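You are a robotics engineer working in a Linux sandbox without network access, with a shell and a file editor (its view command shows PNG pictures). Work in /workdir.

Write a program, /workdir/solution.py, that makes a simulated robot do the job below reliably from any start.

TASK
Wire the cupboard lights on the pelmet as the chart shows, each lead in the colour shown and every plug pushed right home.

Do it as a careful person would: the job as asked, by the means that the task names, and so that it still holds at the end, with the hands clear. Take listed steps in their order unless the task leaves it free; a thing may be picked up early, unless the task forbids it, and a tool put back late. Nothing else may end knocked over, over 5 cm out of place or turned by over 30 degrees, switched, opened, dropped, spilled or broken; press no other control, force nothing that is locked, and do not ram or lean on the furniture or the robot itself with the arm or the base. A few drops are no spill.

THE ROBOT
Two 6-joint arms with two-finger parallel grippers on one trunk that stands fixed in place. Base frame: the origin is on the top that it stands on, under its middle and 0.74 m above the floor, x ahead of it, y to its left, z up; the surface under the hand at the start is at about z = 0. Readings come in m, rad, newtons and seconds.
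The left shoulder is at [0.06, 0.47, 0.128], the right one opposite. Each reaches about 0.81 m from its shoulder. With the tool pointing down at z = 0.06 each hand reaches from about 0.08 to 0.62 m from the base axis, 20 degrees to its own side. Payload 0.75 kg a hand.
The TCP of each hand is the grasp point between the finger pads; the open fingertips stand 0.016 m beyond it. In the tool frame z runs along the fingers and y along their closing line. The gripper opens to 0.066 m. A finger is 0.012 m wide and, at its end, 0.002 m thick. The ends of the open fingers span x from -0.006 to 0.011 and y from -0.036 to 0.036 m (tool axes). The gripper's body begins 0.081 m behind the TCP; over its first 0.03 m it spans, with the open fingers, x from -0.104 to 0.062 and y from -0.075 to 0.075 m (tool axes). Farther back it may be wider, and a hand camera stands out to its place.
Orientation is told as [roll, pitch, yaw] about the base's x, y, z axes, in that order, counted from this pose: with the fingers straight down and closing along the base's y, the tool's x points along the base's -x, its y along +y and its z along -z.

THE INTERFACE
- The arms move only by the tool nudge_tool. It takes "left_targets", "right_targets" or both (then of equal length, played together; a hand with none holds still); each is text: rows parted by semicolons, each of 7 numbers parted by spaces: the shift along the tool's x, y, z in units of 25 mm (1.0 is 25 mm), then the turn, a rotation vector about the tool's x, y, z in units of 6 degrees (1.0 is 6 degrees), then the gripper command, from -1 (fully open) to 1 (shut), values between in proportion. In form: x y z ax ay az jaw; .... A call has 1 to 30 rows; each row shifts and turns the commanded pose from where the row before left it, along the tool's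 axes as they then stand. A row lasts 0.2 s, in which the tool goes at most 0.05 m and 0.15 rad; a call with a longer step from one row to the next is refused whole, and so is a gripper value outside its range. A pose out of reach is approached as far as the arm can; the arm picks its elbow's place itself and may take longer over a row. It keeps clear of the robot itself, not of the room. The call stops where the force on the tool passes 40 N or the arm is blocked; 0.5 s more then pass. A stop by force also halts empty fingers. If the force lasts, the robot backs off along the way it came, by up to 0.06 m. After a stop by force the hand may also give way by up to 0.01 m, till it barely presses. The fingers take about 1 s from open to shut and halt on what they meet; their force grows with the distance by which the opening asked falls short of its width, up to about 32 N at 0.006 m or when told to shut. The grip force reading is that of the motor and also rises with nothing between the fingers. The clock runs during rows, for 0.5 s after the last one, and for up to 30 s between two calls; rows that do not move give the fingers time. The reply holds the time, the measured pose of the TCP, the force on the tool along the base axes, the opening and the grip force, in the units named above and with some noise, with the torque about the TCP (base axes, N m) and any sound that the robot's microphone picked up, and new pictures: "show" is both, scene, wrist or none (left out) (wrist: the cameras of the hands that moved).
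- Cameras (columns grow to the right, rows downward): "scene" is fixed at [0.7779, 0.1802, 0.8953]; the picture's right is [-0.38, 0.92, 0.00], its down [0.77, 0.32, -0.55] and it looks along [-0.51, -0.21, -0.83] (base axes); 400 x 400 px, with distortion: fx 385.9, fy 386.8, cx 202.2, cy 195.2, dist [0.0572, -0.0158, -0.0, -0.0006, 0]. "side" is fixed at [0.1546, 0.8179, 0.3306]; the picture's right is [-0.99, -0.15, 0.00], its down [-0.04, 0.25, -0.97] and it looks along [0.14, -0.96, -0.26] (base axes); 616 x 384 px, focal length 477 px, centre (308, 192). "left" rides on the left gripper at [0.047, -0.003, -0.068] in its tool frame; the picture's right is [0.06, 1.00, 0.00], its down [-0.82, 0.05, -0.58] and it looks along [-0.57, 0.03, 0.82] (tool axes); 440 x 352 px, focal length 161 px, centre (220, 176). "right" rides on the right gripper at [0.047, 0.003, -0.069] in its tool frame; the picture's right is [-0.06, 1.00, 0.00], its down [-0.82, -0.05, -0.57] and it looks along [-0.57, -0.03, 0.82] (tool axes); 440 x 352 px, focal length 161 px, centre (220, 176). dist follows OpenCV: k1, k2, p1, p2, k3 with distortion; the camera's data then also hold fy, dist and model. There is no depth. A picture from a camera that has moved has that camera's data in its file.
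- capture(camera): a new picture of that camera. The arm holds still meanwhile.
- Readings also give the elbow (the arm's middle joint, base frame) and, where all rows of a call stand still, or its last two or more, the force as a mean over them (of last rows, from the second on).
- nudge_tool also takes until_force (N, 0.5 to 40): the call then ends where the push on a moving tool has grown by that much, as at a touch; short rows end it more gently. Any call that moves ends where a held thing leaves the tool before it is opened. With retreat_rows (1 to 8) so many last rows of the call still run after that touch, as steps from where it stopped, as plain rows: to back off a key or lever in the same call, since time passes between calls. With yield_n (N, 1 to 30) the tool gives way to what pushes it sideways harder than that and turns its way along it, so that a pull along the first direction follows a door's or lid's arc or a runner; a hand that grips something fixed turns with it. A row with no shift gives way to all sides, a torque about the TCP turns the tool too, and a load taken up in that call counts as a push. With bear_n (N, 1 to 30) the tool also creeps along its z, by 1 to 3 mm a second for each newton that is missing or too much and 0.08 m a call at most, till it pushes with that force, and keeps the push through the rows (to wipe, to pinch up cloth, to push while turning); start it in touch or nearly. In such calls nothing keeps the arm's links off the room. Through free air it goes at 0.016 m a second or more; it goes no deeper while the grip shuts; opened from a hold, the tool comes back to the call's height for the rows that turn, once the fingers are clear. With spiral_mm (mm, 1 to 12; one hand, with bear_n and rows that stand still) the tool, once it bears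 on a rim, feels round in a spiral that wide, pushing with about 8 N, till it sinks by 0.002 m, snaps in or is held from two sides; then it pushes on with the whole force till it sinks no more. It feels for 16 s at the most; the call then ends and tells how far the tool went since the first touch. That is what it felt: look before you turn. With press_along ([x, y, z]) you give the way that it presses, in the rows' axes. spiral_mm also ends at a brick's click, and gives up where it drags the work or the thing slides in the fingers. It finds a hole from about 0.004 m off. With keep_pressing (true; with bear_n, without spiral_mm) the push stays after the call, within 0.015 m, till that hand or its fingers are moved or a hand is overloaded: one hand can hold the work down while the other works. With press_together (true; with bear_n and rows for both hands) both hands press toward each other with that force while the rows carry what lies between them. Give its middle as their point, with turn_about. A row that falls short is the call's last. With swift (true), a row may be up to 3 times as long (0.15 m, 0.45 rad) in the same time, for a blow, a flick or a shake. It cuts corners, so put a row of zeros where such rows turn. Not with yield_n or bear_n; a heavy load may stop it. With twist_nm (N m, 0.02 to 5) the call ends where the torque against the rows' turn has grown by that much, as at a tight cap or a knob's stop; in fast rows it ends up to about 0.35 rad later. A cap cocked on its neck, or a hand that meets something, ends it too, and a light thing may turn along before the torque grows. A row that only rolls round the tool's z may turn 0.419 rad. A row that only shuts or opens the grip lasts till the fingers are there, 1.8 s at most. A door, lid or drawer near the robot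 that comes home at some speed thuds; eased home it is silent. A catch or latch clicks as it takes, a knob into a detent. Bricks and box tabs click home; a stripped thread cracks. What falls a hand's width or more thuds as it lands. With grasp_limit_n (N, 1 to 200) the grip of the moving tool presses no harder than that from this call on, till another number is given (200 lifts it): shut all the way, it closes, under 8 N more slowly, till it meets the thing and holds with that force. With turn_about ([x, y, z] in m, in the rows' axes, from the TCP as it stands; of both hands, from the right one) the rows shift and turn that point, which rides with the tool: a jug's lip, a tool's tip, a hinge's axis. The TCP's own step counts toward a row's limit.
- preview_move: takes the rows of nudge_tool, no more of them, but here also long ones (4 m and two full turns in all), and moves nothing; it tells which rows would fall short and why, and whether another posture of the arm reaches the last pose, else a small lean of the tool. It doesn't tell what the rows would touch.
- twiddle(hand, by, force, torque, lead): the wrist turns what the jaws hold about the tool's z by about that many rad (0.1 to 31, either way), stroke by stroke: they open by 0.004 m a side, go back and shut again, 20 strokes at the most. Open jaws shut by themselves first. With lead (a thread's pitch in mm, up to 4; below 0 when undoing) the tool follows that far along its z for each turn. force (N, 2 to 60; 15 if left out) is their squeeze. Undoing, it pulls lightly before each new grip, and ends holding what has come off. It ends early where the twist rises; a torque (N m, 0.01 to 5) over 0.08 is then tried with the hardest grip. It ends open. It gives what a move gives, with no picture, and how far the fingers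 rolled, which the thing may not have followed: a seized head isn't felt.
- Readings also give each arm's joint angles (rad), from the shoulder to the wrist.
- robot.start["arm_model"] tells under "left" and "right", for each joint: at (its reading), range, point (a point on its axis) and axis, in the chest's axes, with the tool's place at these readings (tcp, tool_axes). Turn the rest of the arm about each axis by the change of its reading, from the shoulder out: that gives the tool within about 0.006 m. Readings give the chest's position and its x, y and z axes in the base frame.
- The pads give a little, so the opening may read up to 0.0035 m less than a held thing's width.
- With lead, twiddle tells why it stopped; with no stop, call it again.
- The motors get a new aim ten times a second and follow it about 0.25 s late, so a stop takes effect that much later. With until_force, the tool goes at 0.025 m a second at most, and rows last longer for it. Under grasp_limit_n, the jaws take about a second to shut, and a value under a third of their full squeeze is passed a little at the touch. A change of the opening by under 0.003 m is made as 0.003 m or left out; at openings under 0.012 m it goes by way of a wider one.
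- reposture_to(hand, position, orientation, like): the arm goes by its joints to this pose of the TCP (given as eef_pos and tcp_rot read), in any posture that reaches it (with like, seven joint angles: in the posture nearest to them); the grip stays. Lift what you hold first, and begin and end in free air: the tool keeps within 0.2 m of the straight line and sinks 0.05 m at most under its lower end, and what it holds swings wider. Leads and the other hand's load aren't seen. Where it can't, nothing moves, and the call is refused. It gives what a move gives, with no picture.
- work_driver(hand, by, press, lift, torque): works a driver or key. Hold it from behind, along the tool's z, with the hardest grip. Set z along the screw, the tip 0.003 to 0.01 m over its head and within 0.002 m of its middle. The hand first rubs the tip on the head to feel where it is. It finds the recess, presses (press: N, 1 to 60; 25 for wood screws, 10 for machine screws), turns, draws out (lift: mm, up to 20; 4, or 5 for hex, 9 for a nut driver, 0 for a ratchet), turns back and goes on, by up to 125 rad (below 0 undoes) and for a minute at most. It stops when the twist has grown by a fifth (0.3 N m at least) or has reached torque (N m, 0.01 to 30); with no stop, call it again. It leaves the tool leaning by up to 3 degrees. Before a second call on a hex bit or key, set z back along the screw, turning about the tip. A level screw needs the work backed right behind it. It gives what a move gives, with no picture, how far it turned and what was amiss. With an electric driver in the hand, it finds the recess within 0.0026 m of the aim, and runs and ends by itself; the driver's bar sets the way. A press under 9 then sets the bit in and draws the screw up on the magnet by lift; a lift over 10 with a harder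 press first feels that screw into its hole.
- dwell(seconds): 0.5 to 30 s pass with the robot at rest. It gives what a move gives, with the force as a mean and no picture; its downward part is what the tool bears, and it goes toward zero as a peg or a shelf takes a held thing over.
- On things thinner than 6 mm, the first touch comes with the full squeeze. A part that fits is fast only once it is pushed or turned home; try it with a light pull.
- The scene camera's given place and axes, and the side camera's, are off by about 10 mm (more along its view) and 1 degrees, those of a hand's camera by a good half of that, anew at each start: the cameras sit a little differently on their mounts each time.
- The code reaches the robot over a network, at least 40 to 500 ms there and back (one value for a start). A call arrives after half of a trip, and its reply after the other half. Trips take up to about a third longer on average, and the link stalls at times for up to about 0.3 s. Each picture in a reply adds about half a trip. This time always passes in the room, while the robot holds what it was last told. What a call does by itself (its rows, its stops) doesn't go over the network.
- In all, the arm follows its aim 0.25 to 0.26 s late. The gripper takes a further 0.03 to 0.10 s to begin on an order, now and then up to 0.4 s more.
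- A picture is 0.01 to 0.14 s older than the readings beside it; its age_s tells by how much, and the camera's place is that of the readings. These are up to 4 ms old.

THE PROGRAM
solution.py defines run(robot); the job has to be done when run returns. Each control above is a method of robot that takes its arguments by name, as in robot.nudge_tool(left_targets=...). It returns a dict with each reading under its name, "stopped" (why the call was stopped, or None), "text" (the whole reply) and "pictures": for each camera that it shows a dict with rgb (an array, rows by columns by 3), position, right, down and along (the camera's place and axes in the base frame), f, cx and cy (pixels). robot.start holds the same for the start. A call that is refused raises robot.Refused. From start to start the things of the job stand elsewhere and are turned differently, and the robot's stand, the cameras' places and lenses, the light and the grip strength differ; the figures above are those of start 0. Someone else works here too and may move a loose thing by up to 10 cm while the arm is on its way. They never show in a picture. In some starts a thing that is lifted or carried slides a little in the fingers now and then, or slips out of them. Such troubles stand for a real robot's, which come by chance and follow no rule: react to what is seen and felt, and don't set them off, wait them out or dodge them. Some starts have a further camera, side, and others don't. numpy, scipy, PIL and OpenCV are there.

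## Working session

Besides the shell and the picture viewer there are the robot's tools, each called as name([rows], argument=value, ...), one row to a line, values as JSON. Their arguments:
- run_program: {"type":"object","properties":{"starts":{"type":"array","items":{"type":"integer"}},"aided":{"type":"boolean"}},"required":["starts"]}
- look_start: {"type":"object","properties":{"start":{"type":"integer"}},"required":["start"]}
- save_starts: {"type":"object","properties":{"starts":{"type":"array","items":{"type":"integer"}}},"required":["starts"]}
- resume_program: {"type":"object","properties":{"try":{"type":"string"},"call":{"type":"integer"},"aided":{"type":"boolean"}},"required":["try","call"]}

Start 0 reads:
time_s: 0.0
left_eef_pos: [0.3381, 0.098, 0.2361]
left_tcp_rot: [0.014, 0.01, -0.005]
left_force: [0.5, 0.5, 0.4]
left_wrist_torque: [0.01, 0.01, 0.0]
left_width: 0.066
left_finger_force: 0.1
left_joint angles: [0.929, 0.405, 0.0, 0.979, 0.0, 1.775, 0.923]
left_elbow: [0.164, 0.3308, 0.3798]
right_eef_pos: [0.3192, -0.1506, 0.2372]
right_tcp_rot: [-0.009, 0.009, 0.005]
right_force: [0.0, -0.1, 1.3]
right_wrist_torque: [-0.01, 0.02, -0.02]
right_width: 0.066
right_finger_force: 0.0
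right_joint angles: [0.888, 0.188, 0.0, 1.297, 0.002, 1.669, 0.881]
right_elbow: [0.1331, -0.3809, 0.4121]
chest position: [-0.0, -0.0002, 0.1281]
chest axes: [[1.0, 0.0004, 0.0], [-0.0004, 1.0, 0.0], [0.0, 0.0, 1.0]]
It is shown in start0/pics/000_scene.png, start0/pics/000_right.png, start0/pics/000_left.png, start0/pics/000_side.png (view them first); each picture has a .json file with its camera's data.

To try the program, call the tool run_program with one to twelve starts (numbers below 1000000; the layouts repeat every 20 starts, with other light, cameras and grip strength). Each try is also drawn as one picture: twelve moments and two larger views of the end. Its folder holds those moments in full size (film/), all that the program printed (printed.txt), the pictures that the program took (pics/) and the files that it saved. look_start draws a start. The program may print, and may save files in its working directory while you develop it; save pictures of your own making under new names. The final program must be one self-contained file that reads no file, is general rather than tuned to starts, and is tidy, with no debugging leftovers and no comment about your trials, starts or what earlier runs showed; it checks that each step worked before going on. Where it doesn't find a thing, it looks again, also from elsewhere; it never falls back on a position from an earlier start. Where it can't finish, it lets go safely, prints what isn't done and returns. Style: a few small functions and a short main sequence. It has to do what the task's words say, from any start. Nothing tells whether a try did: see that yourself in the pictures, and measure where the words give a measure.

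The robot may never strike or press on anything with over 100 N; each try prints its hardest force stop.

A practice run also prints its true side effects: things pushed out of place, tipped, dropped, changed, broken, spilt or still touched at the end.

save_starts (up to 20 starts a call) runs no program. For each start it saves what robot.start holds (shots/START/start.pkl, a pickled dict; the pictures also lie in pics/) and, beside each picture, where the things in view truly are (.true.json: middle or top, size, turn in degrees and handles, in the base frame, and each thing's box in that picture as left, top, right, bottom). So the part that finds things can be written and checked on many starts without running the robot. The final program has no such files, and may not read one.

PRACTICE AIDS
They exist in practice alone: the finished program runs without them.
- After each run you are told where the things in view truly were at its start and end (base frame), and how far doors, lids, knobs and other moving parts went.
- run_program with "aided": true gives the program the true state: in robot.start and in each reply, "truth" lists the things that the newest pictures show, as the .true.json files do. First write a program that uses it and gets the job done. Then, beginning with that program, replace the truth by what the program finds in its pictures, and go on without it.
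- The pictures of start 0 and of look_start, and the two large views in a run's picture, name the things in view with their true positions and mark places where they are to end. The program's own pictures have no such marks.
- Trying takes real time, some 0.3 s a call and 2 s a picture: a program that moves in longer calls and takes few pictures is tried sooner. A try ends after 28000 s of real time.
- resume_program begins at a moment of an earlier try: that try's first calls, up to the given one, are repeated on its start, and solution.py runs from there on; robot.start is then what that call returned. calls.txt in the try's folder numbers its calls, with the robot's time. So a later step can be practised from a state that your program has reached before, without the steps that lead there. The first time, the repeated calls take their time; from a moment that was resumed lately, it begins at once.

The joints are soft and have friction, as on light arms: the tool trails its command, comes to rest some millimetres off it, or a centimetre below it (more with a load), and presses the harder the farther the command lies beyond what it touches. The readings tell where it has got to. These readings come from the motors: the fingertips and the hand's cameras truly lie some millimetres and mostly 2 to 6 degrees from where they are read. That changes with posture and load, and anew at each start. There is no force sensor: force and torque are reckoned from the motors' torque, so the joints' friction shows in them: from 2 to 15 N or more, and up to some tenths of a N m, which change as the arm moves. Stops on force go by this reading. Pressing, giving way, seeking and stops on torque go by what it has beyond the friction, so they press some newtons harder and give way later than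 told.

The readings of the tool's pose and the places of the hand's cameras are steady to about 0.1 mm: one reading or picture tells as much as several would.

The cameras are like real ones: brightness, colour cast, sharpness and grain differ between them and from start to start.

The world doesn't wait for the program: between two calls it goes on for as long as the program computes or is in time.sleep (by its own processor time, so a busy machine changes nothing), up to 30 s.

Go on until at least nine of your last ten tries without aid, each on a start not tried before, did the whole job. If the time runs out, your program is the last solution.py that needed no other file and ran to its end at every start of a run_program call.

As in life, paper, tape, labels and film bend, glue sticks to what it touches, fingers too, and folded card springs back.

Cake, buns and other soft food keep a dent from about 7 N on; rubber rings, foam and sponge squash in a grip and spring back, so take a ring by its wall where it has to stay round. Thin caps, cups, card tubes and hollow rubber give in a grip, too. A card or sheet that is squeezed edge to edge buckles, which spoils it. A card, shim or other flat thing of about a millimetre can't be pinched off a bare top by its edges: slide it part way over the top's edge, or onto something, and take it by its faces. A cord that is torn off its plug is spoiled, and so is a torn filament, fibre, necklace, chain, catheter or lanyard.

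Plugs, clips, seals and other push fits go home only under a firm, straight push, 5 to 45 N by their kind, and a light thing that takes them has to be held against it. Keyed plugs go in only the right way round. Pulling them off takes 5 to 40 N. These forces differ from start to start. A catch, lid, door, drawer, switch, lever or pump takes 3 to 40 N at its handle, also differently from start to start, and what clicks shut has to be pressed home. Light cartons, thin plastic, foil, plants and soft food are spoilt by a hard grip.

```bash
cd /workdir; ls -laR . | head -60; for f in start0/pics/*.json; do echo $f; cat $f; echo; done; nproc; free -g
```

```text
.:
total 16
drwxr-xr-x  4 agent agent 4096 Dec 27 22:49 .
drwxr-xr-x 22 root  root  4096 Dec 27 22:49 ..
drwxr-xr-x  2 agent agent 4096 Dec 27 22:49 pics
drwxr-xr-x  3 agent agent 4096 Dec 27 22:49 start0

./pics:
total 8
drwxr-xr-x 2 agent agent 4096 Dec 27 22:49 .
drwxr-xr-x 4 agent agent 4096 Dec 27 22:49 ..

./start0:
total 12
drwxr-xr-x 3 agent agent 4096 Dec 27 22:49 .
drwxr-xr-x 4 agent agent 4096 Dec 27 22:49 ..
drwxr-xr-x 2 agent agent 4096 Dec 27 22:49 pics

./start0/pics:
total 1156
drwxr-xr-x 2 agent agent   4096 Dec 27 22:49 .
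drwxr-xr-x 3 agent agent   4096 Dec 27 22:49 ..
-rw-r--r-- 1 agent agent    198 Jan  1  1970 000_left.json
-rw-r--r-- 1 agent agent 264847 Jan  1  1970 000_left.png
-rw-r--r-- 1 agent agent    200 Jan  1  1970 000_right.json
-rw-r--r-- 1 agent agent 226582 Jan  1  1970 000_right.png
-rw-r--r-- 1 agent agent    272 Jan  1  1970 000_scene.json
-rw-r--r-- 1 agent agent 264898 Jan  1  1970 000_scene.png
-rw-r--r-- 1 agent agent    197 Jan  1  1970 000_side.json
-rw-r--r-- 1 agent agent 397032 Jan  1  1970 000_side.png
start0/pics/000_left.json
{"position": [0.2911, 0.0942, 0.3061], "right": [-0.0555, 0.9984, 0.0134], "down": [0.8219, 0.0381, 0.5683], "along": [0.5669, 0.0425, -0.8227], "f": 160.7, "cx": 220.0, "cy": 176.0, "age_s": 0.043}
start0/pics/000_right.json
{"position": [0.2738, -0.1478, 0.3071], "right": [0.0543, 0.9985, -0.0089], "down": [0.8214, -0.0395, 0.569], "along": [0.5678, -0.0382, -0.8223], "f": 160.7, "cx": 220.0, "cy": 176.0, "age_s": 0.034}
start0/pics/000_scene.json
{"position": [0.7779, 0.1802, 0.8953], "right": [-0.3839, 0.9234, 0.0], "down": [0.771, 0.3206, -0.5502], "along": [-0.508, -0.2112, -0.835], "f": 385.9, "cx": 202.2, "cy": 195.2, "fy": 386.8, "dist": [0.0572, -0.0158, -0.0, -0.0006, 0], "model": "radial", "age_s": 0.112}
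start0/pics/000_side.json
{"position": [0.1546, 0.8179, 0.3306], "right": [-0.9891, -0.1469, 0.0], "down": [-0.0376, 0.2532, -0.9667], "along": [0.142, -0.9562, -0.256], "f": 477.3, "cx": 308.0, "cy": 192.0, "age_s": 0.117}
2
               total        used        free      shared  buff/cache   available
Mem:               3           0           3           0           0           3
Swap:              0           0           0
```

View /workdir/start0/pics/000_scene.png

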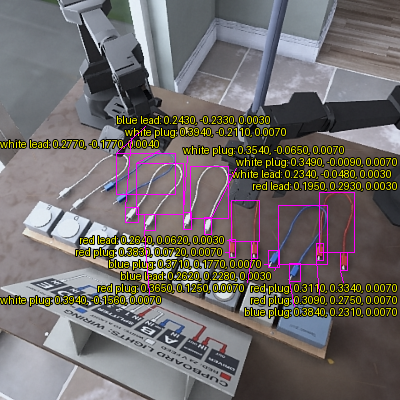

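View /workdir/start0/pics/000_right.png

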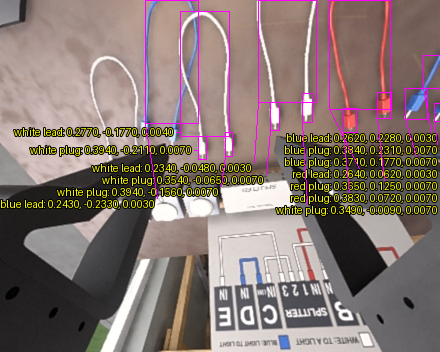

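View /workdir/start0/pics/000_left.png

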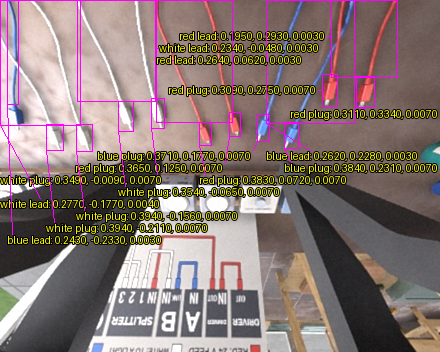

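View /workdir/start0/pics/000_side.png

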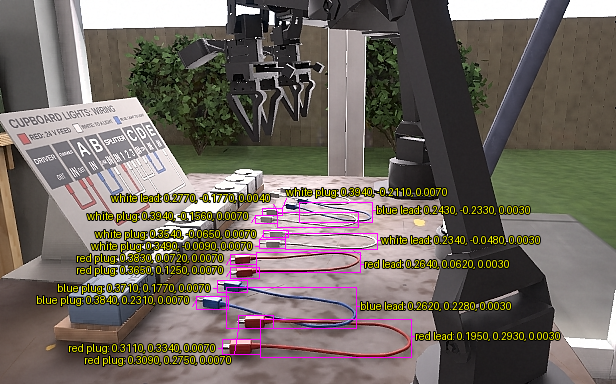

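save_starts(starts=[0,1,2,3,4,5,6,7,8,9,10,11,12,13,14,15,16,17,18,19])

```text
shots/0: start.pkl, pics/000_scene.true.json, pics/000_right.true.json, pics/000_left.true.json, pics/000_side.true.json
shots/1: start.pkl, pics/000_scene.true.json, pics/000_right.true.json, pics/000_left.true.json, pics/000_side.true.json
shots/2: start.pkl, pics/000_scene.true.json, pics/000_right.true.json, pics/000_left.true.json, pics/000_side.true.json
shots/3: start.pkl, pics/000_scene.true.json, pics/000_right.true.json, pics/000_left.true.json, pics/000_side.true.json
shots/4: start.pkl, pics/000_scene.true.json, pics/000_right.true.json, pics/000_left.true.json, pics/000_side.true.json
shots/5: start.pkl, pics/000_scene.true.json, pics/000_right.true.json, pics/000_left.true.json, pics/000_side.true.json
shots/6: start.pkl, pics/000_scene.true.json, pics/000_right.true.json, pics/000_left.true.json, pics/000_side.true.json
shots/7: start.pkl, pics/000_scene.true.json, pics/000_right.true.json, pics/000_left.true.json, pics/000_side.true.json
shots/8: start.pkl, pics/000_scene.true.json, pics/000_right.true.json, pics/000_left.true.json, pics/000_side.true.json
shots/9: start.pkl, pics/000_scene.true.json, pics/000_right.true.json, pics/000_left.true.json, pics/000_side.true.json
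shots/10: start.pkl, pics/000_scene.true.json, pics/000_right.true.json, pics/000_left.true.json, pics/000_side.true.json
shots/11: start.pkl, pics/000_scene.true.json, pics/000_right.true.json, pics/000_left.true.json, pics/000_side.true.json
shots/12: start.pkl, pics/000_scene.true.json, pics/000_right.true.json, pics/000_left.true.json, pics/000_side.true.json
shots/13: start.pkl, pics/000_scene.true.json, pics/000_right.true.json, pics/000_left.true.json, pics/000_side.true.json
shots/14: start.pkl, pics/000_scene.true.json, pics/000_right.true.json, pics/000_left.true.json, pics/000_side.true.json
shots/15: start.pkl, pics/000_scene.true.json, pics/000_right.true.json, pics/000_left.true.json, pics/000_side.true.json
shots/16: start.pkl, pics/000_scene.true.json, pics/000_right.true.json, pics/000_left.true.json, pics/000_side.true.json
shots/17: start.pkl, pics/000_scene.true.json, pics/000_right.true.json, pics/000_left.true.json, pics/000_side.true.json
shots/18: start.pkl, pics/000_scene.true.json, pics/000_right.true.json, pics/000_left.true.json, pics/000_side.true.json
shots/19: start.pkl, pics/000_scene.true.json, pics/000_right.true.json, pics/000_left.true.json, pics/000_side.true.json
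```

```bash
cd /workdir; ls -R shots/0 shots/1; cat shots/0/pics/000_scene.true.json; echo; python3 -c "
import pickle
d=pickle.load(open('shots/0/start.pkl','rb'))
for k,v in d.items():
    if k=='pictures':
        for c,p in v.items(): print(c,{a:(b if a!='rgb' else b.shape) for a,b in p.items()})
    else: print(k,v)
"; python3 --version; python3 -c "import cv2,scipy,numpy,PIL; print(cv2.__version__,scipy.__version__,numpy.__version__,PIL.__version__)"; pip list 2>/dev/null
```

```text
shots/0:
pics
start.pkl

shots/0/pics:
000_left.json
000_left.png
000_left.true.json
000_right.json
000_right.png
000_right.true.json
000_scene.json
000_scene.png
000_scene.true.json
000_side.json
000_side.png
000_side.true.json

shots/1:
pics
start.pkl

shots/1/pics:
000_left.json
000_left.png
000_left.true.json
000_right.json
000_right.png
000_right.true.json
000_scene.json
000_scene.png
000_scene.true.json
000_side.json
000_side.png
000_side.true.json
{"time_s": 0.0, "things": [{"name": "red lead", "centre": [0.195, 0.293, 0.003], "corners": [[0.117, 0.306, 0.002], [0.126, 0.267, 0.002], [0.289, 0.272, 0.007], [0.291, 0.331, 0.007]], "top_z": 0.007, "box": [319, 192, 354, 252]}, {"name": "red plug", "centre": [0.311, 0.334, 0.007], "size": [0.013, 0.013, 0.046], "yaw": -80.0, "tilt": 90, "foot_top_z": [0.0, 0.013], "box": [340, 252, 347, 270]}, {"name": "red plug", "centre": [0.309, 0.275, 0.007], "size": [0.013, 0.013, 0.046], "yaw": -82.0, "tilt": 89, "foot_top_z": [0.0, 0.014], "box": [316, 243, 323, 260]}, {"name": "blue lead", "centre": [0.262, 0.228, 0.003], "corners": [[0.185, 0.227, 0.005], [0.348, 0.181, 0.007], [0.362, 0.235, 0.007], [0.192, 0.263, 0.005]], "top_z": 0.007, "box": [278, 205, 327, 264]}, {"name": "blue plug", "centre": [0.384, 0.231, 0.007], "size": [0.013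, 0.013, 0.05], "yaw": -101.0, "tilt": 90, "foot_top_z": [0.0, 0.013], "box": [289, 263, 300, 281]}, {"name": "blue plug", "centre": [0.371, 0.177, 0.007], "size": [0.013, 0.013, 0.05], "yaw": -101.0, "tilt": 90, "foot_top_z": [0.0, 0.013], "box": [268, 250, 279, 267]}, {"name": "red lead", "centre": [0.264, 0.062, 0.003], "corners": [[0.187, 0.055, 0.002], [0.203, 0.018, 0.002], [0.363, 0.065, 0.007], [0.346, 0.118, 0.007]], "top_z": 0.007, "box": [231, 200, 259, 241]}, {"name": "red plug", "centre": [0.365, 0.125, 0.007], "size": [0.013, 0.013, 0.046], "yaw": -71.0, "tilt": 90, "foot_top_z": [0.0, 0.013], "box": [251, 241, 257, 258]}, {"name": "red plug", "centre": [0.383, 0.072, 0.007], "size": [0.013, 0.013, 0.046], "yaw": -71.0, "tilt": 90, "foot_top_z": [0.0, 0.013], "box": [229, 239, 235, 257]}, {"name": "white lead", "centre": [0.234, -0.048, 0.003], "corners": [[0.16, -0.033, 0.002], [0.165, -0.075, 0.002], [0.331, -0.067, 0.007], [0.326, -0.011, 0.007]], "top_z": 0.007, "box": [190, 166, 228, 218]}, {"name": "white plug", "centre": [0.349, -0.009, 0.007], "size": [0.013, 0.013, 0.05], "yaw": -85.0, "tilt": 90, "foot_top_z": [0.0, 0.013], "box": [204, 217, 211, 234]}, {"name": "white plug", "centre": [0.354, -0.065, 0.007], "size": [0.013, 0.013, 0.05], "yaw": -85.0, "tilt": 90, "foot_top_z": [0.0, 0.013], "box": [183, 212, 191, 229]}, {"name": "white lead", "centre": [0.277, -0.177, 0.004], "corners": [[0.205, -0.195, 0.006], [0.371, -0.208, 0.007], [0.371, -0.155, 0.007], [0.204, -0.153, 0.003]], "top_z": 0.007, "box": [136, 163, 183, 214]}, {"name": "white plug", "centre": [0.394, -0.156, 0.007], "size": [0.013, 0.013, 0.05], "yaw": -92.0, "tilt": 90, "foot_top_z": [0.0, 0.013], "box": [144, 214, 155, 230]}, {"name": "white plug", "centre": [0.394, -0.211, 0.007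], "size": [0.013, 0.013, 0.05], "yaw": -98.0, "tilt": 90, "foot_top_z": [0.0, 0.013], "box": [125, 207, 138, 222]}, {"name": "blue lead", "centre": [0.243, -0.233, 0.003], "corners": [[0.169, -0.218, 0.002], [0.317, -0.301, 0.007], [0.338, -0.251, 0.007], [0.186, -0.181, 0.002]], "top_z": 0.007, "box": [116, 153, 175, 194]}]}
stopped None
text time_s: 0.0
left_eef_pos: [0.3381, 0.098, 0.2361]
left_tcp_rot: [0.014, 0.01, -0.005]
left_force: [0.5, 0.5, 0.4]
left_wrist_torque: [0.01, 0.01, 0.0]
left_width: 0.066
left_finger_force: 0.1
left_joint angles: [0.929, 0.405, 0.0, 0.979, 0.0, 1.775, 0.923]
left_elbow: [0.164, 0.3308, 0.3798]
right_eef_pos: [0.3192, -0.1506, 0.2372]
right_tcp_rot: [-0.009, 0.009, 0.005]
right_force: [0.0, -0.1, 1.3]
right_wrist_torque: [-0.01, 0.02, -0.02]
right_width: 0.066
right_finger_force: 0.0
right_joint angles: [0.888, 0.188, 0.0, 1.297, 0.002, 1.669, 0.881]
right_elbow: [0.1331, -0.3809, 0.4121]
chest position: [-0.0, -0.0002, 0.1281]
chest axes: [[1.0, 0.0004, 0.0], [-0.0004, 1.0, 0.0], [0.0, 0.0, 1.0]]
time_s 0.0
left_eef_pos [0.3381, 0.098, 0.2361]
left_tcp_rot [0.014, 0.01, -0.005]
left_force [0.5, 0.5, 0.4]
left_wrist_torque [0.01, 0.01, 0.0]
left_width 0.066
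left_finger_force 0.1
left_joint angles [0.929, 0.405, 0.0, 0.979, 0.0, 1.775, 0.923]
left_elbow [0.164, 0.3308, 0.3798]
right_eef_pos [0.3192, -0.1506, 0.2372]
right_tcp_rot [-0.009, 0.009, 0.005]
right_force [0.0, -0.1, 1.3]
right_wrist_torque [-0.01, 0.02, -0.02]
right_width 0.066
right_finger_force 0.0
right_joint angles [0.888, 0.188, 0.0, 1.297, 0.002, 1.669, 0.881]
right_elbow [0.1331, -0.3809, 0.4121]
chest position [-0.0, -0.0002, 0.1281]
chest axes [[1.0, 0.0004, 0.0], [-0.0004, 1.0, 0.0], [0.0, 0.0, 1.0]]
scene {'position': array([0.7779, 0.1802, 0.8953]), 'right': array([-0.3839,  0.9234,  0.    ]), 'down': array([ 0.771 ,  0.3206, -0.5502]), 'along': array([-0.508 , -0.2112, -0.835 ]), 'f': 385.9, 'cx': 202.2, 'cy': 195.2, 'fy': 386.8, 'dist': array([ 0.0572, -0.0158, -0.    , -0.0006,  0.    ]), 'model': 'radial', 'age_s': 0.112, 'rgb': (400, 400, 3)}
right {'position': array([ 0.2738, -0.1478,  0.3071]), 'right': array([ 0.0543,  0.9985, -0.0089]), 'down': array([ 0.8214, -0.0395,  0.569 ]), 'along': array([ 0.5678, -0.0382, -0.8223]), 'f': 160.7, 'cx': 220.0, 'cy': 176.0, 'age_s': 0.034, 'rgb': (352, 440, 3)}
left {'position': array([0.2911, 0.0942, 0.3061]), 'right': array([-0.0555,  0.9984,  0.0134]), 'down': array([0.8219, 0.0381, 0.5683]), 'along': array([ 0.5669,  0.0425, -0.8227]), 'f': 160.7, 'cx': 220.0, 'cy': 176.0, 'age_s': 0.043, 'rgb': (352, 440, 3)}
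side {'position': array([0.1546, 0.8179, 0.3306]), 'right': array([-0.9891, -0.1469,  0.    ]), 'down': array([-0.0376,  0.2532, -0.9667]), 'along': array([ 0.142 , -0.9562, -0.256 ]), 'f': 477.3, 'cx': 308.0, 'cy': 192.0, 'age_s': 0.117, 'rgb': (384, 616, 3)}
arm_model {'left': {'at': [0.92834, 0.40579, 0.0, 0.97861, 0.00052, 1.77448, 0.92276], 'range': [[-3.05433, 3.05433], [-1.81514, 1.22173], [0.0, 0.0], [0.03491, 3.10669], [-3.05433, 3.05433], [-1.8326, 2.19911], [-3.05433, 3.05433]], 'point': [[0.06, 0.47, -0.048], [0.06, 0.47, 0.0], [0.06, 0.47, 0.0], [0.1637, 0.3314, 0.2522], [0.2815, 0.174, 0.2893], [0.3403, 0.0954, 0.3078], [0.3392, 0.0968, 0.2031]], 'axis': [[0.0, 0.0, -1.0], [0.8007, 0.5991, 0.0], [0.0, 0.0, 0.0], [0.8007, 0.5991, 0.0], [-0.5887, 0.7868, -0.1854], [0.8007, 0.5991, -0.0005], [0.0107, -0.0135, 0.9999]], 'slides': [False, False, False, False, False, False, False], 'tcp': [0.3383, 0.098, 0.1081], 'tool_axes': [[-0.9999, 0.0048, 0.01], [0.005, 0.9999, 0.0134], [-0.0099, 0.0134, -0.9999]]}, 'right': {'at': [0.88785, 0.1885, 0.0, 1.29678, 0.00262, 1.66888, 0.88209], 'range': [[-3.05433, 3.05433], [-1.81514, 1.22173], [0.0, 0.0], [0.03491, 3.10669], [-3.05433, 3.05433], [-1.8326, 2.19911], [-3.05433, 3.05433]], 'point': [[0.06, -0.47, -0.048], [0.06, -0.47, 0.0], [0.06, -0.47, 0.0], [0.1324, -0.381, 0.2836], [0.2581, -0.2264, 0.3007], [0.321, -0.1492, 0.3092], [0.32, -0.15, 0.2045]], 'axis': [[0.0, 0.0, 1.0], [-0.7758, 0.631, 0.0], [0.0, 0.0, 0.0], [-0.7758, 0.631, 0.0], [0.6287, 0.7729, 0.0856], [-0.7759, 0.6309, 0.0025], [-0.0098, -0.0081, -0.9999]], 'slides': [False, False, False, False, False, False, False], 'tcp': [0.3191, -0.1508, 0.1095], 'tool_axes': [[-0.9999, -0.0053, 0.0091], [-0.0054, 1.0, -0.008], [-0.009, -0.008, -0.9999]]}}
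Python 3.13.15
4.12.0 1.16.1 2.3.5 12.3.0
```

```bash
cd /workdir; mkdir -p v; cat > mont.py <<'E'
import sys,pickle,numpy as np,cv2
from PIL import Image
def load(s): return pickle.load(open(f'shots/{s}/start.pkl','rb'))
def up(a,k): return cv2.resize(a,None,fx=k,fy=k,interpolation=cv2.INTER_CUBIC)
def grid(ims,n):
    h=max(i.shape[0] for i in ims); w=max(i.shape[1] for i in ims)
    rows=(len(ims)+n-1)//n
    out=np.zeros((rows*h,n*w,3),np.uint8)
    for k,i in enumerate(ims):
        out[k//n*h:k//n*h+i.shape[0],k%n*w:k%n*w+i.shape[1]]=i
    return out
def save(a,n): Image.fromarray(a).save(f'v/{n}.png')
E
python3 -c "
from mont import *
d=load(0)
print(d.keys())
P=d['pictures'] if 'pictures' in d else d
save(up(P['scene']['rgb'],3),'a')
save(up(P['side']['rgb'],2.5),'b')
save(grid([up(P['left']['rgb'][::-1,::-1],2),up(P['right']['rgb'][::-1,::-1],2)],2),'c')
"
```

```text
dict_keys(['stopped', 'text', 'time_s', 'left_eef_pos', 'left_tcp_rot', 'left_force', 'left_wrist_torque', 'left_width', 'left_finger_force', 'left_joint angles', 'left_elbow', 'right_eef_pos', 'right_tcp_rot', 'right_force', 'right_wrist_torque', 'right_width', 'right_finger_force', 'right_joint angles', 'right_elbow', 'chest position', 'chest axes', 'pictures', 'arm_model'])
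```

View /workdir/v/a.png

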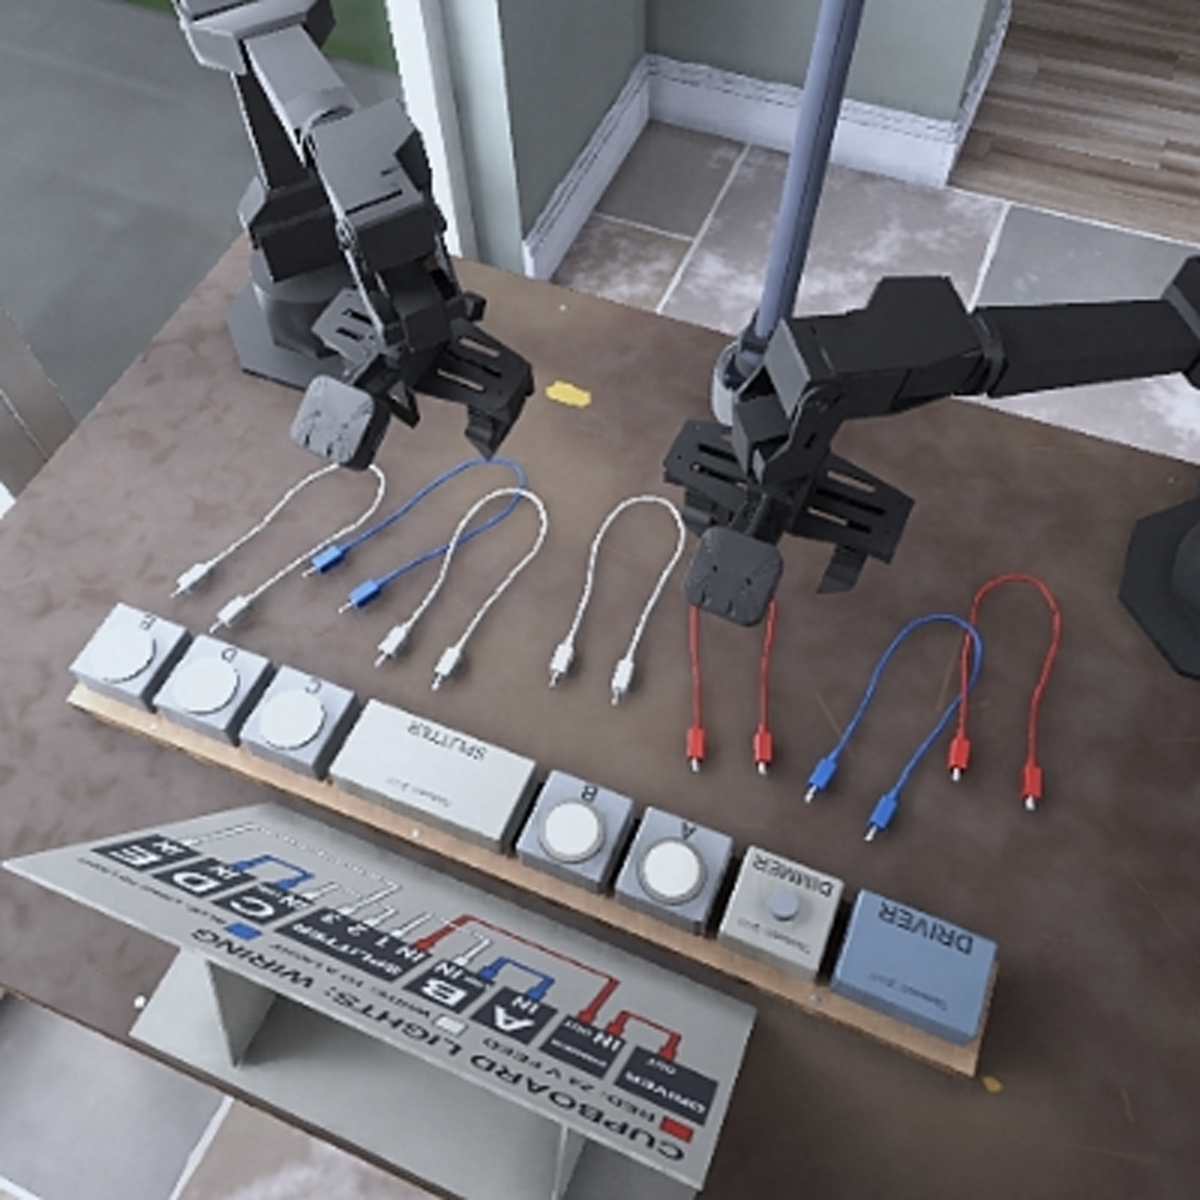

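View /workdir/v/b.png

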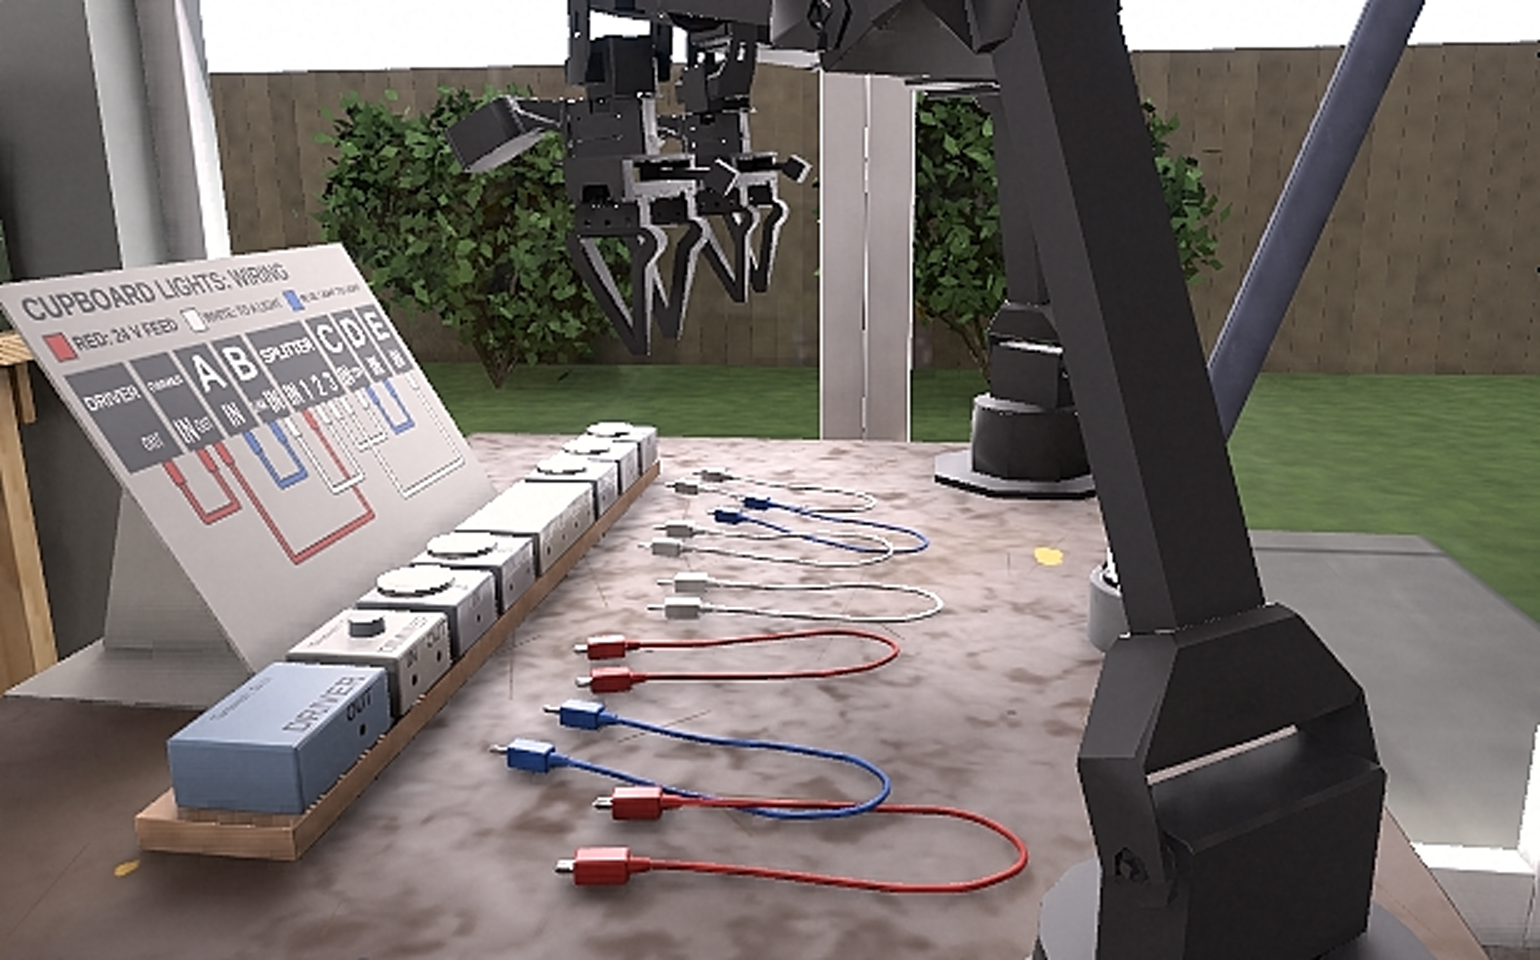

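View /workdir/v/c.png

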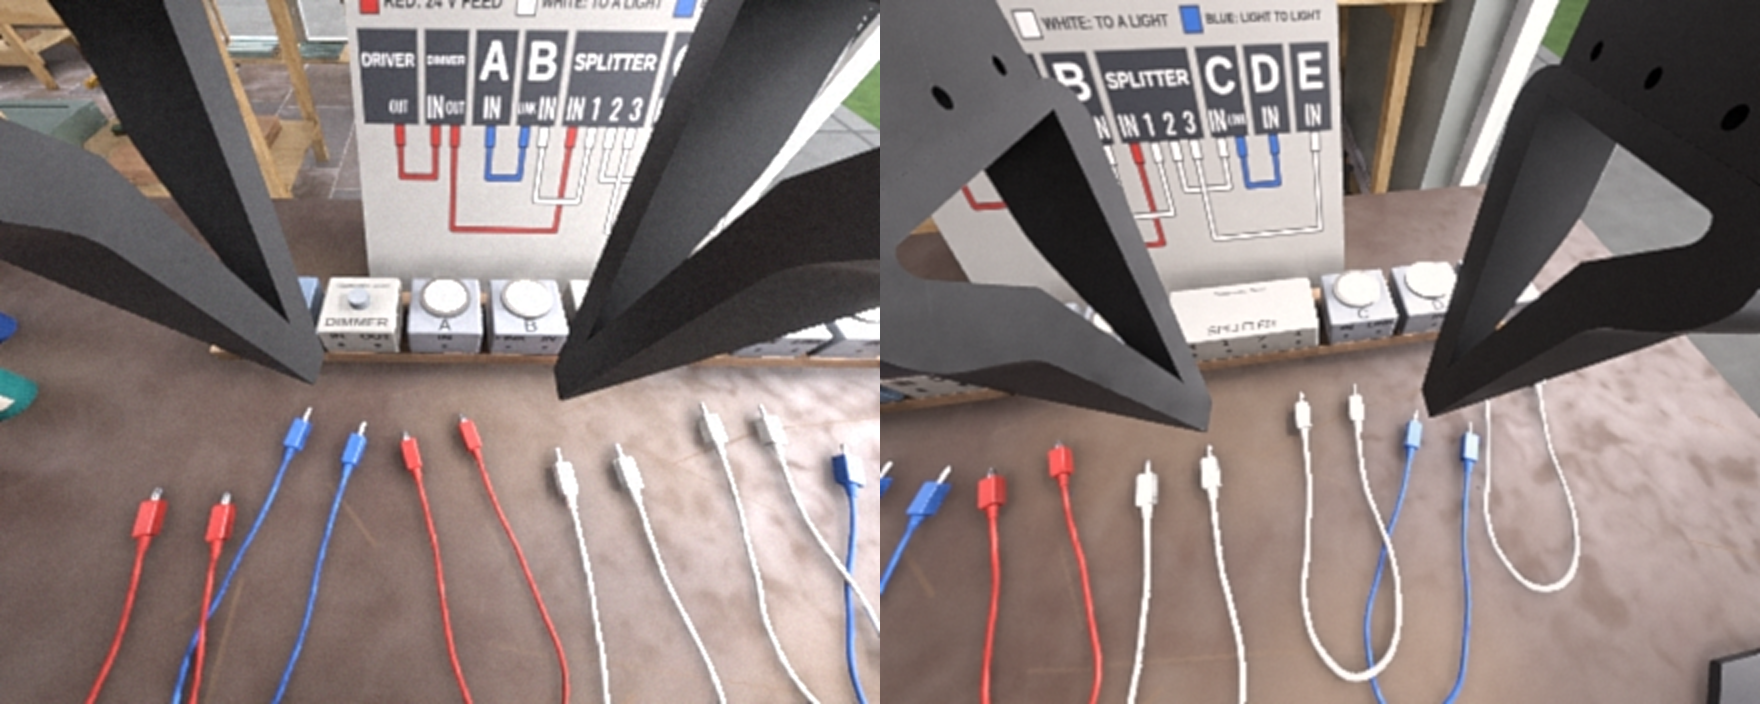

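```bash
cd /workdir; python3 -c "
from mont import *
for k in range(4):
    save(grid([up(load(s)['pictures']['scene']['rgb'],1.5) for s in range(k*6,min(20,k*6+6))],3),f'sc{k}')
for s in range(20):
    d=load(s); P=d['pictures']; print(s,list(P),P['scene']['position'],P['scene']['f'],P['scene']['rgb'].shape,P['left']['f'],P['left']['rgb'].shape,d['left_eef_pos'],d['right_eef_pos'],d['chest position'], 'dist' in P['left'])
"
```

```text
0 ['scene', 'right', 'left', 'side'] [0.7779 0.1802 0.8953] 385.9 (400, 400, 3) 160.7 (352, 440, 3) [0.3381, 0.098, 0.2361] [0.3192, -0.1506, 0.2372] [-0.0, -0.0002, 0.1281] False
1 ['scene', 'right', 'left', 'side'] [1.2938 0.0357 1.3941] 539.8 (400, 400, 3) 160.7 (352, 440, 3) [0.3373, 0.1008, 0.236] [0.3341, -0.1124, 0.2365] [0.0001, -0.0001, 0.1279] False
2 ['scene', 'right', 'left', 'side'] [ 0.78   -0.134   0.9017] 405.4 (400, 400, 3) 160.7 (352, 440, 3) [0.3141, 0.1617, 0.2373] [0.3397, -0.0953, 0.2359] [0.0, 0.0001, 0.128] False
3 ['scene', 'right', 'left', 'side'] [ 0.6412 -0.5963  0.8004] 362.9 (400, 400, 3) 160.7 (352, 440, 3) [0.3281, 0.1291, 0.2367] [0.3072, -0.1733, 0.2374] [0.0, -0.0001, 0.1281] False
4 ['scene', 'right', 'left', 'side'] [ 0.8605 -0.0066  0.871 ] 396.8 (400, 400, 3) 160.7 (352, 440, 3) [0.3194, 0.151, 0.2663] [0.3278, -0.1309, 0.237] [-0.0001, -0.0002, 0.1279] False
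5 ['scene', 'right', 'left', 'side'] [0.7779 0.4689 0.6364] 396.1 (400, 400, 3) 160.7 (352, 440, 3) [0.2723, 0.0958, 0.2903] [0.3324, -0.1175, 0.2361] [-0.0001, -0.0001, 0.128] False
6 ['scene', 'right', 'left', 'side'] [ 0.8217 -0.4226  0.8026] 418.3 (400, 400, 3) 160.7 (352, 440, 3) [0.3297, 0.1251, 0.2368] [0.3225, -0.1427, 0.2801] [0.0, 0.0, 0.1281] False
7 ['scene', 'right', 'left', 'side'] [ 0.9829 -0.2154  0.6964] 402.3 (400, 400, 3) 160.7 (352, 440, 3) [0.3376, 0.1011, 0.2363] [0.332, -0.1195, 0.2366] [0.0, -0.0001, 0.1281] False
8 ['scene', 'right', 'left', 'side'] [-0.2599  0.467   0.6737] 458.2 (400, 400, 3) 160.7 (352, 440, 3) [0.3429, 0.081, 0.2357] [0.3059, -0.1758, 0.2373] [0.0001, -0.0001, 0.1281] False
9 ['scene', 'right', 'left', 'side'] [-0.081   0.0065  0.6437] 185.8 (400, 400, 3) 160.7 (352, 440, 3) [0.3185, 0.1515, 0.2373] [0.3111, -0.1665, 0.2617] [-0.0001, 0.0001, 0.1279] False
10 ['scene', 'right', 'left', 'side'] [ 0.8209 -0.252   0.7557] 454.1 (400, 400, 3) 160.7 (352, 440, 3) [0.3135, 0.1623, 0.237] [0.3421, -0.0874, 0.2361] [-0.0001, 0.0001, 0.1279] False
11 ['scene', 'right', 'left', 'side'] [ 0.8328 -0.2012  0.8926] 416.0 (400, 400, 3) 160.7 (352, 440, 3) [0.3257, 0.1351, 0.2367] [0.3306, -0.1231, 0.2362] [-0.0001, 0.0001, 0.128] False
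12 ['scene', 'right', 'left', 'side'] [0.8305 0.4143 0.7046] 356.2 (400, 400, 3) 160.7 (352, 440, 3) [0.3163, 0.1561, 0.2368] [0.3255, -0.1364, 0.2689] [0.0002, -0.0001, 0.1279] False
13 ['scene', 'right', 'left', 'side'] [ 0.8423 -0.2397  0.7982] 401.8 (400, 400, 3) 160.7 (352, 440, 3) [0.3203, 0.1487, 0.2667] [0.338, -0.0998, 0.26] [-0.0, 0.0, 0.128] False
14 ['scene', 'right', 'left', 'side'] [0.8724 0.1927 0.798 ] 400.2 (400, 400, 3) 160.7 (352, 440, 3) [0.3132, 0.1625, 0.237] [0.3224, -0.1426, 0.2663] [0.0, 0.0001, 0.128] False
15 ['scene', 'right', 'left', 'side'] [0.9021 0.4116 0.7075] 382.5 (400, 400, 3) 160.7 (352, 440, 3) [0.3238, 0.1394, 0.2369] [0.3083, -0.1715, 0.237] [0.0002, 0.0, 0.1279] False
16 ['scene', 'right', 'left', 'side'] [ 0.9884 -0.0065  0.7114] 385.4 (400, 400, 3) 160.7 (352, 440, 3) [0.3256, 0.1355, 0.2369] [0.341, -0.0906, 0.236] [0.0002, -0.0, 0.128] False
17 ['scene', 'right', 'left', 'side'] [0.8232 0.256  0.801 ] 390.8 (400, 400, 3) 160.7 (352, 440, 3) [0.3416, 0.0881, 0.2356] [0.2978, -0.1889, 0.2625] [-0.0001, 0.0002, 0.1278] False
18 ['scene', 'right', 'left', 'side'] [ 0.7708 -0.4575  0.7622] 410.1 (400, 400, 3) 160.7 (352, 440, 3) [0.3201, 0.1489, 0.2371] [0.3372, -0.1033, 0.2366] [0.0003, -0.0002, 0.128] False
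19 ['scene', 'right', 'left', 'side'] [-0.1422  0.3759  0.9166] 390.0 (400, 400, 3) 160.7 (352, 440, 3) [0.3247, 0.1368, 0.2366] [0.3129, -0.1633, 0.2373] [-0.0, -0.0001, 0.128] False
```

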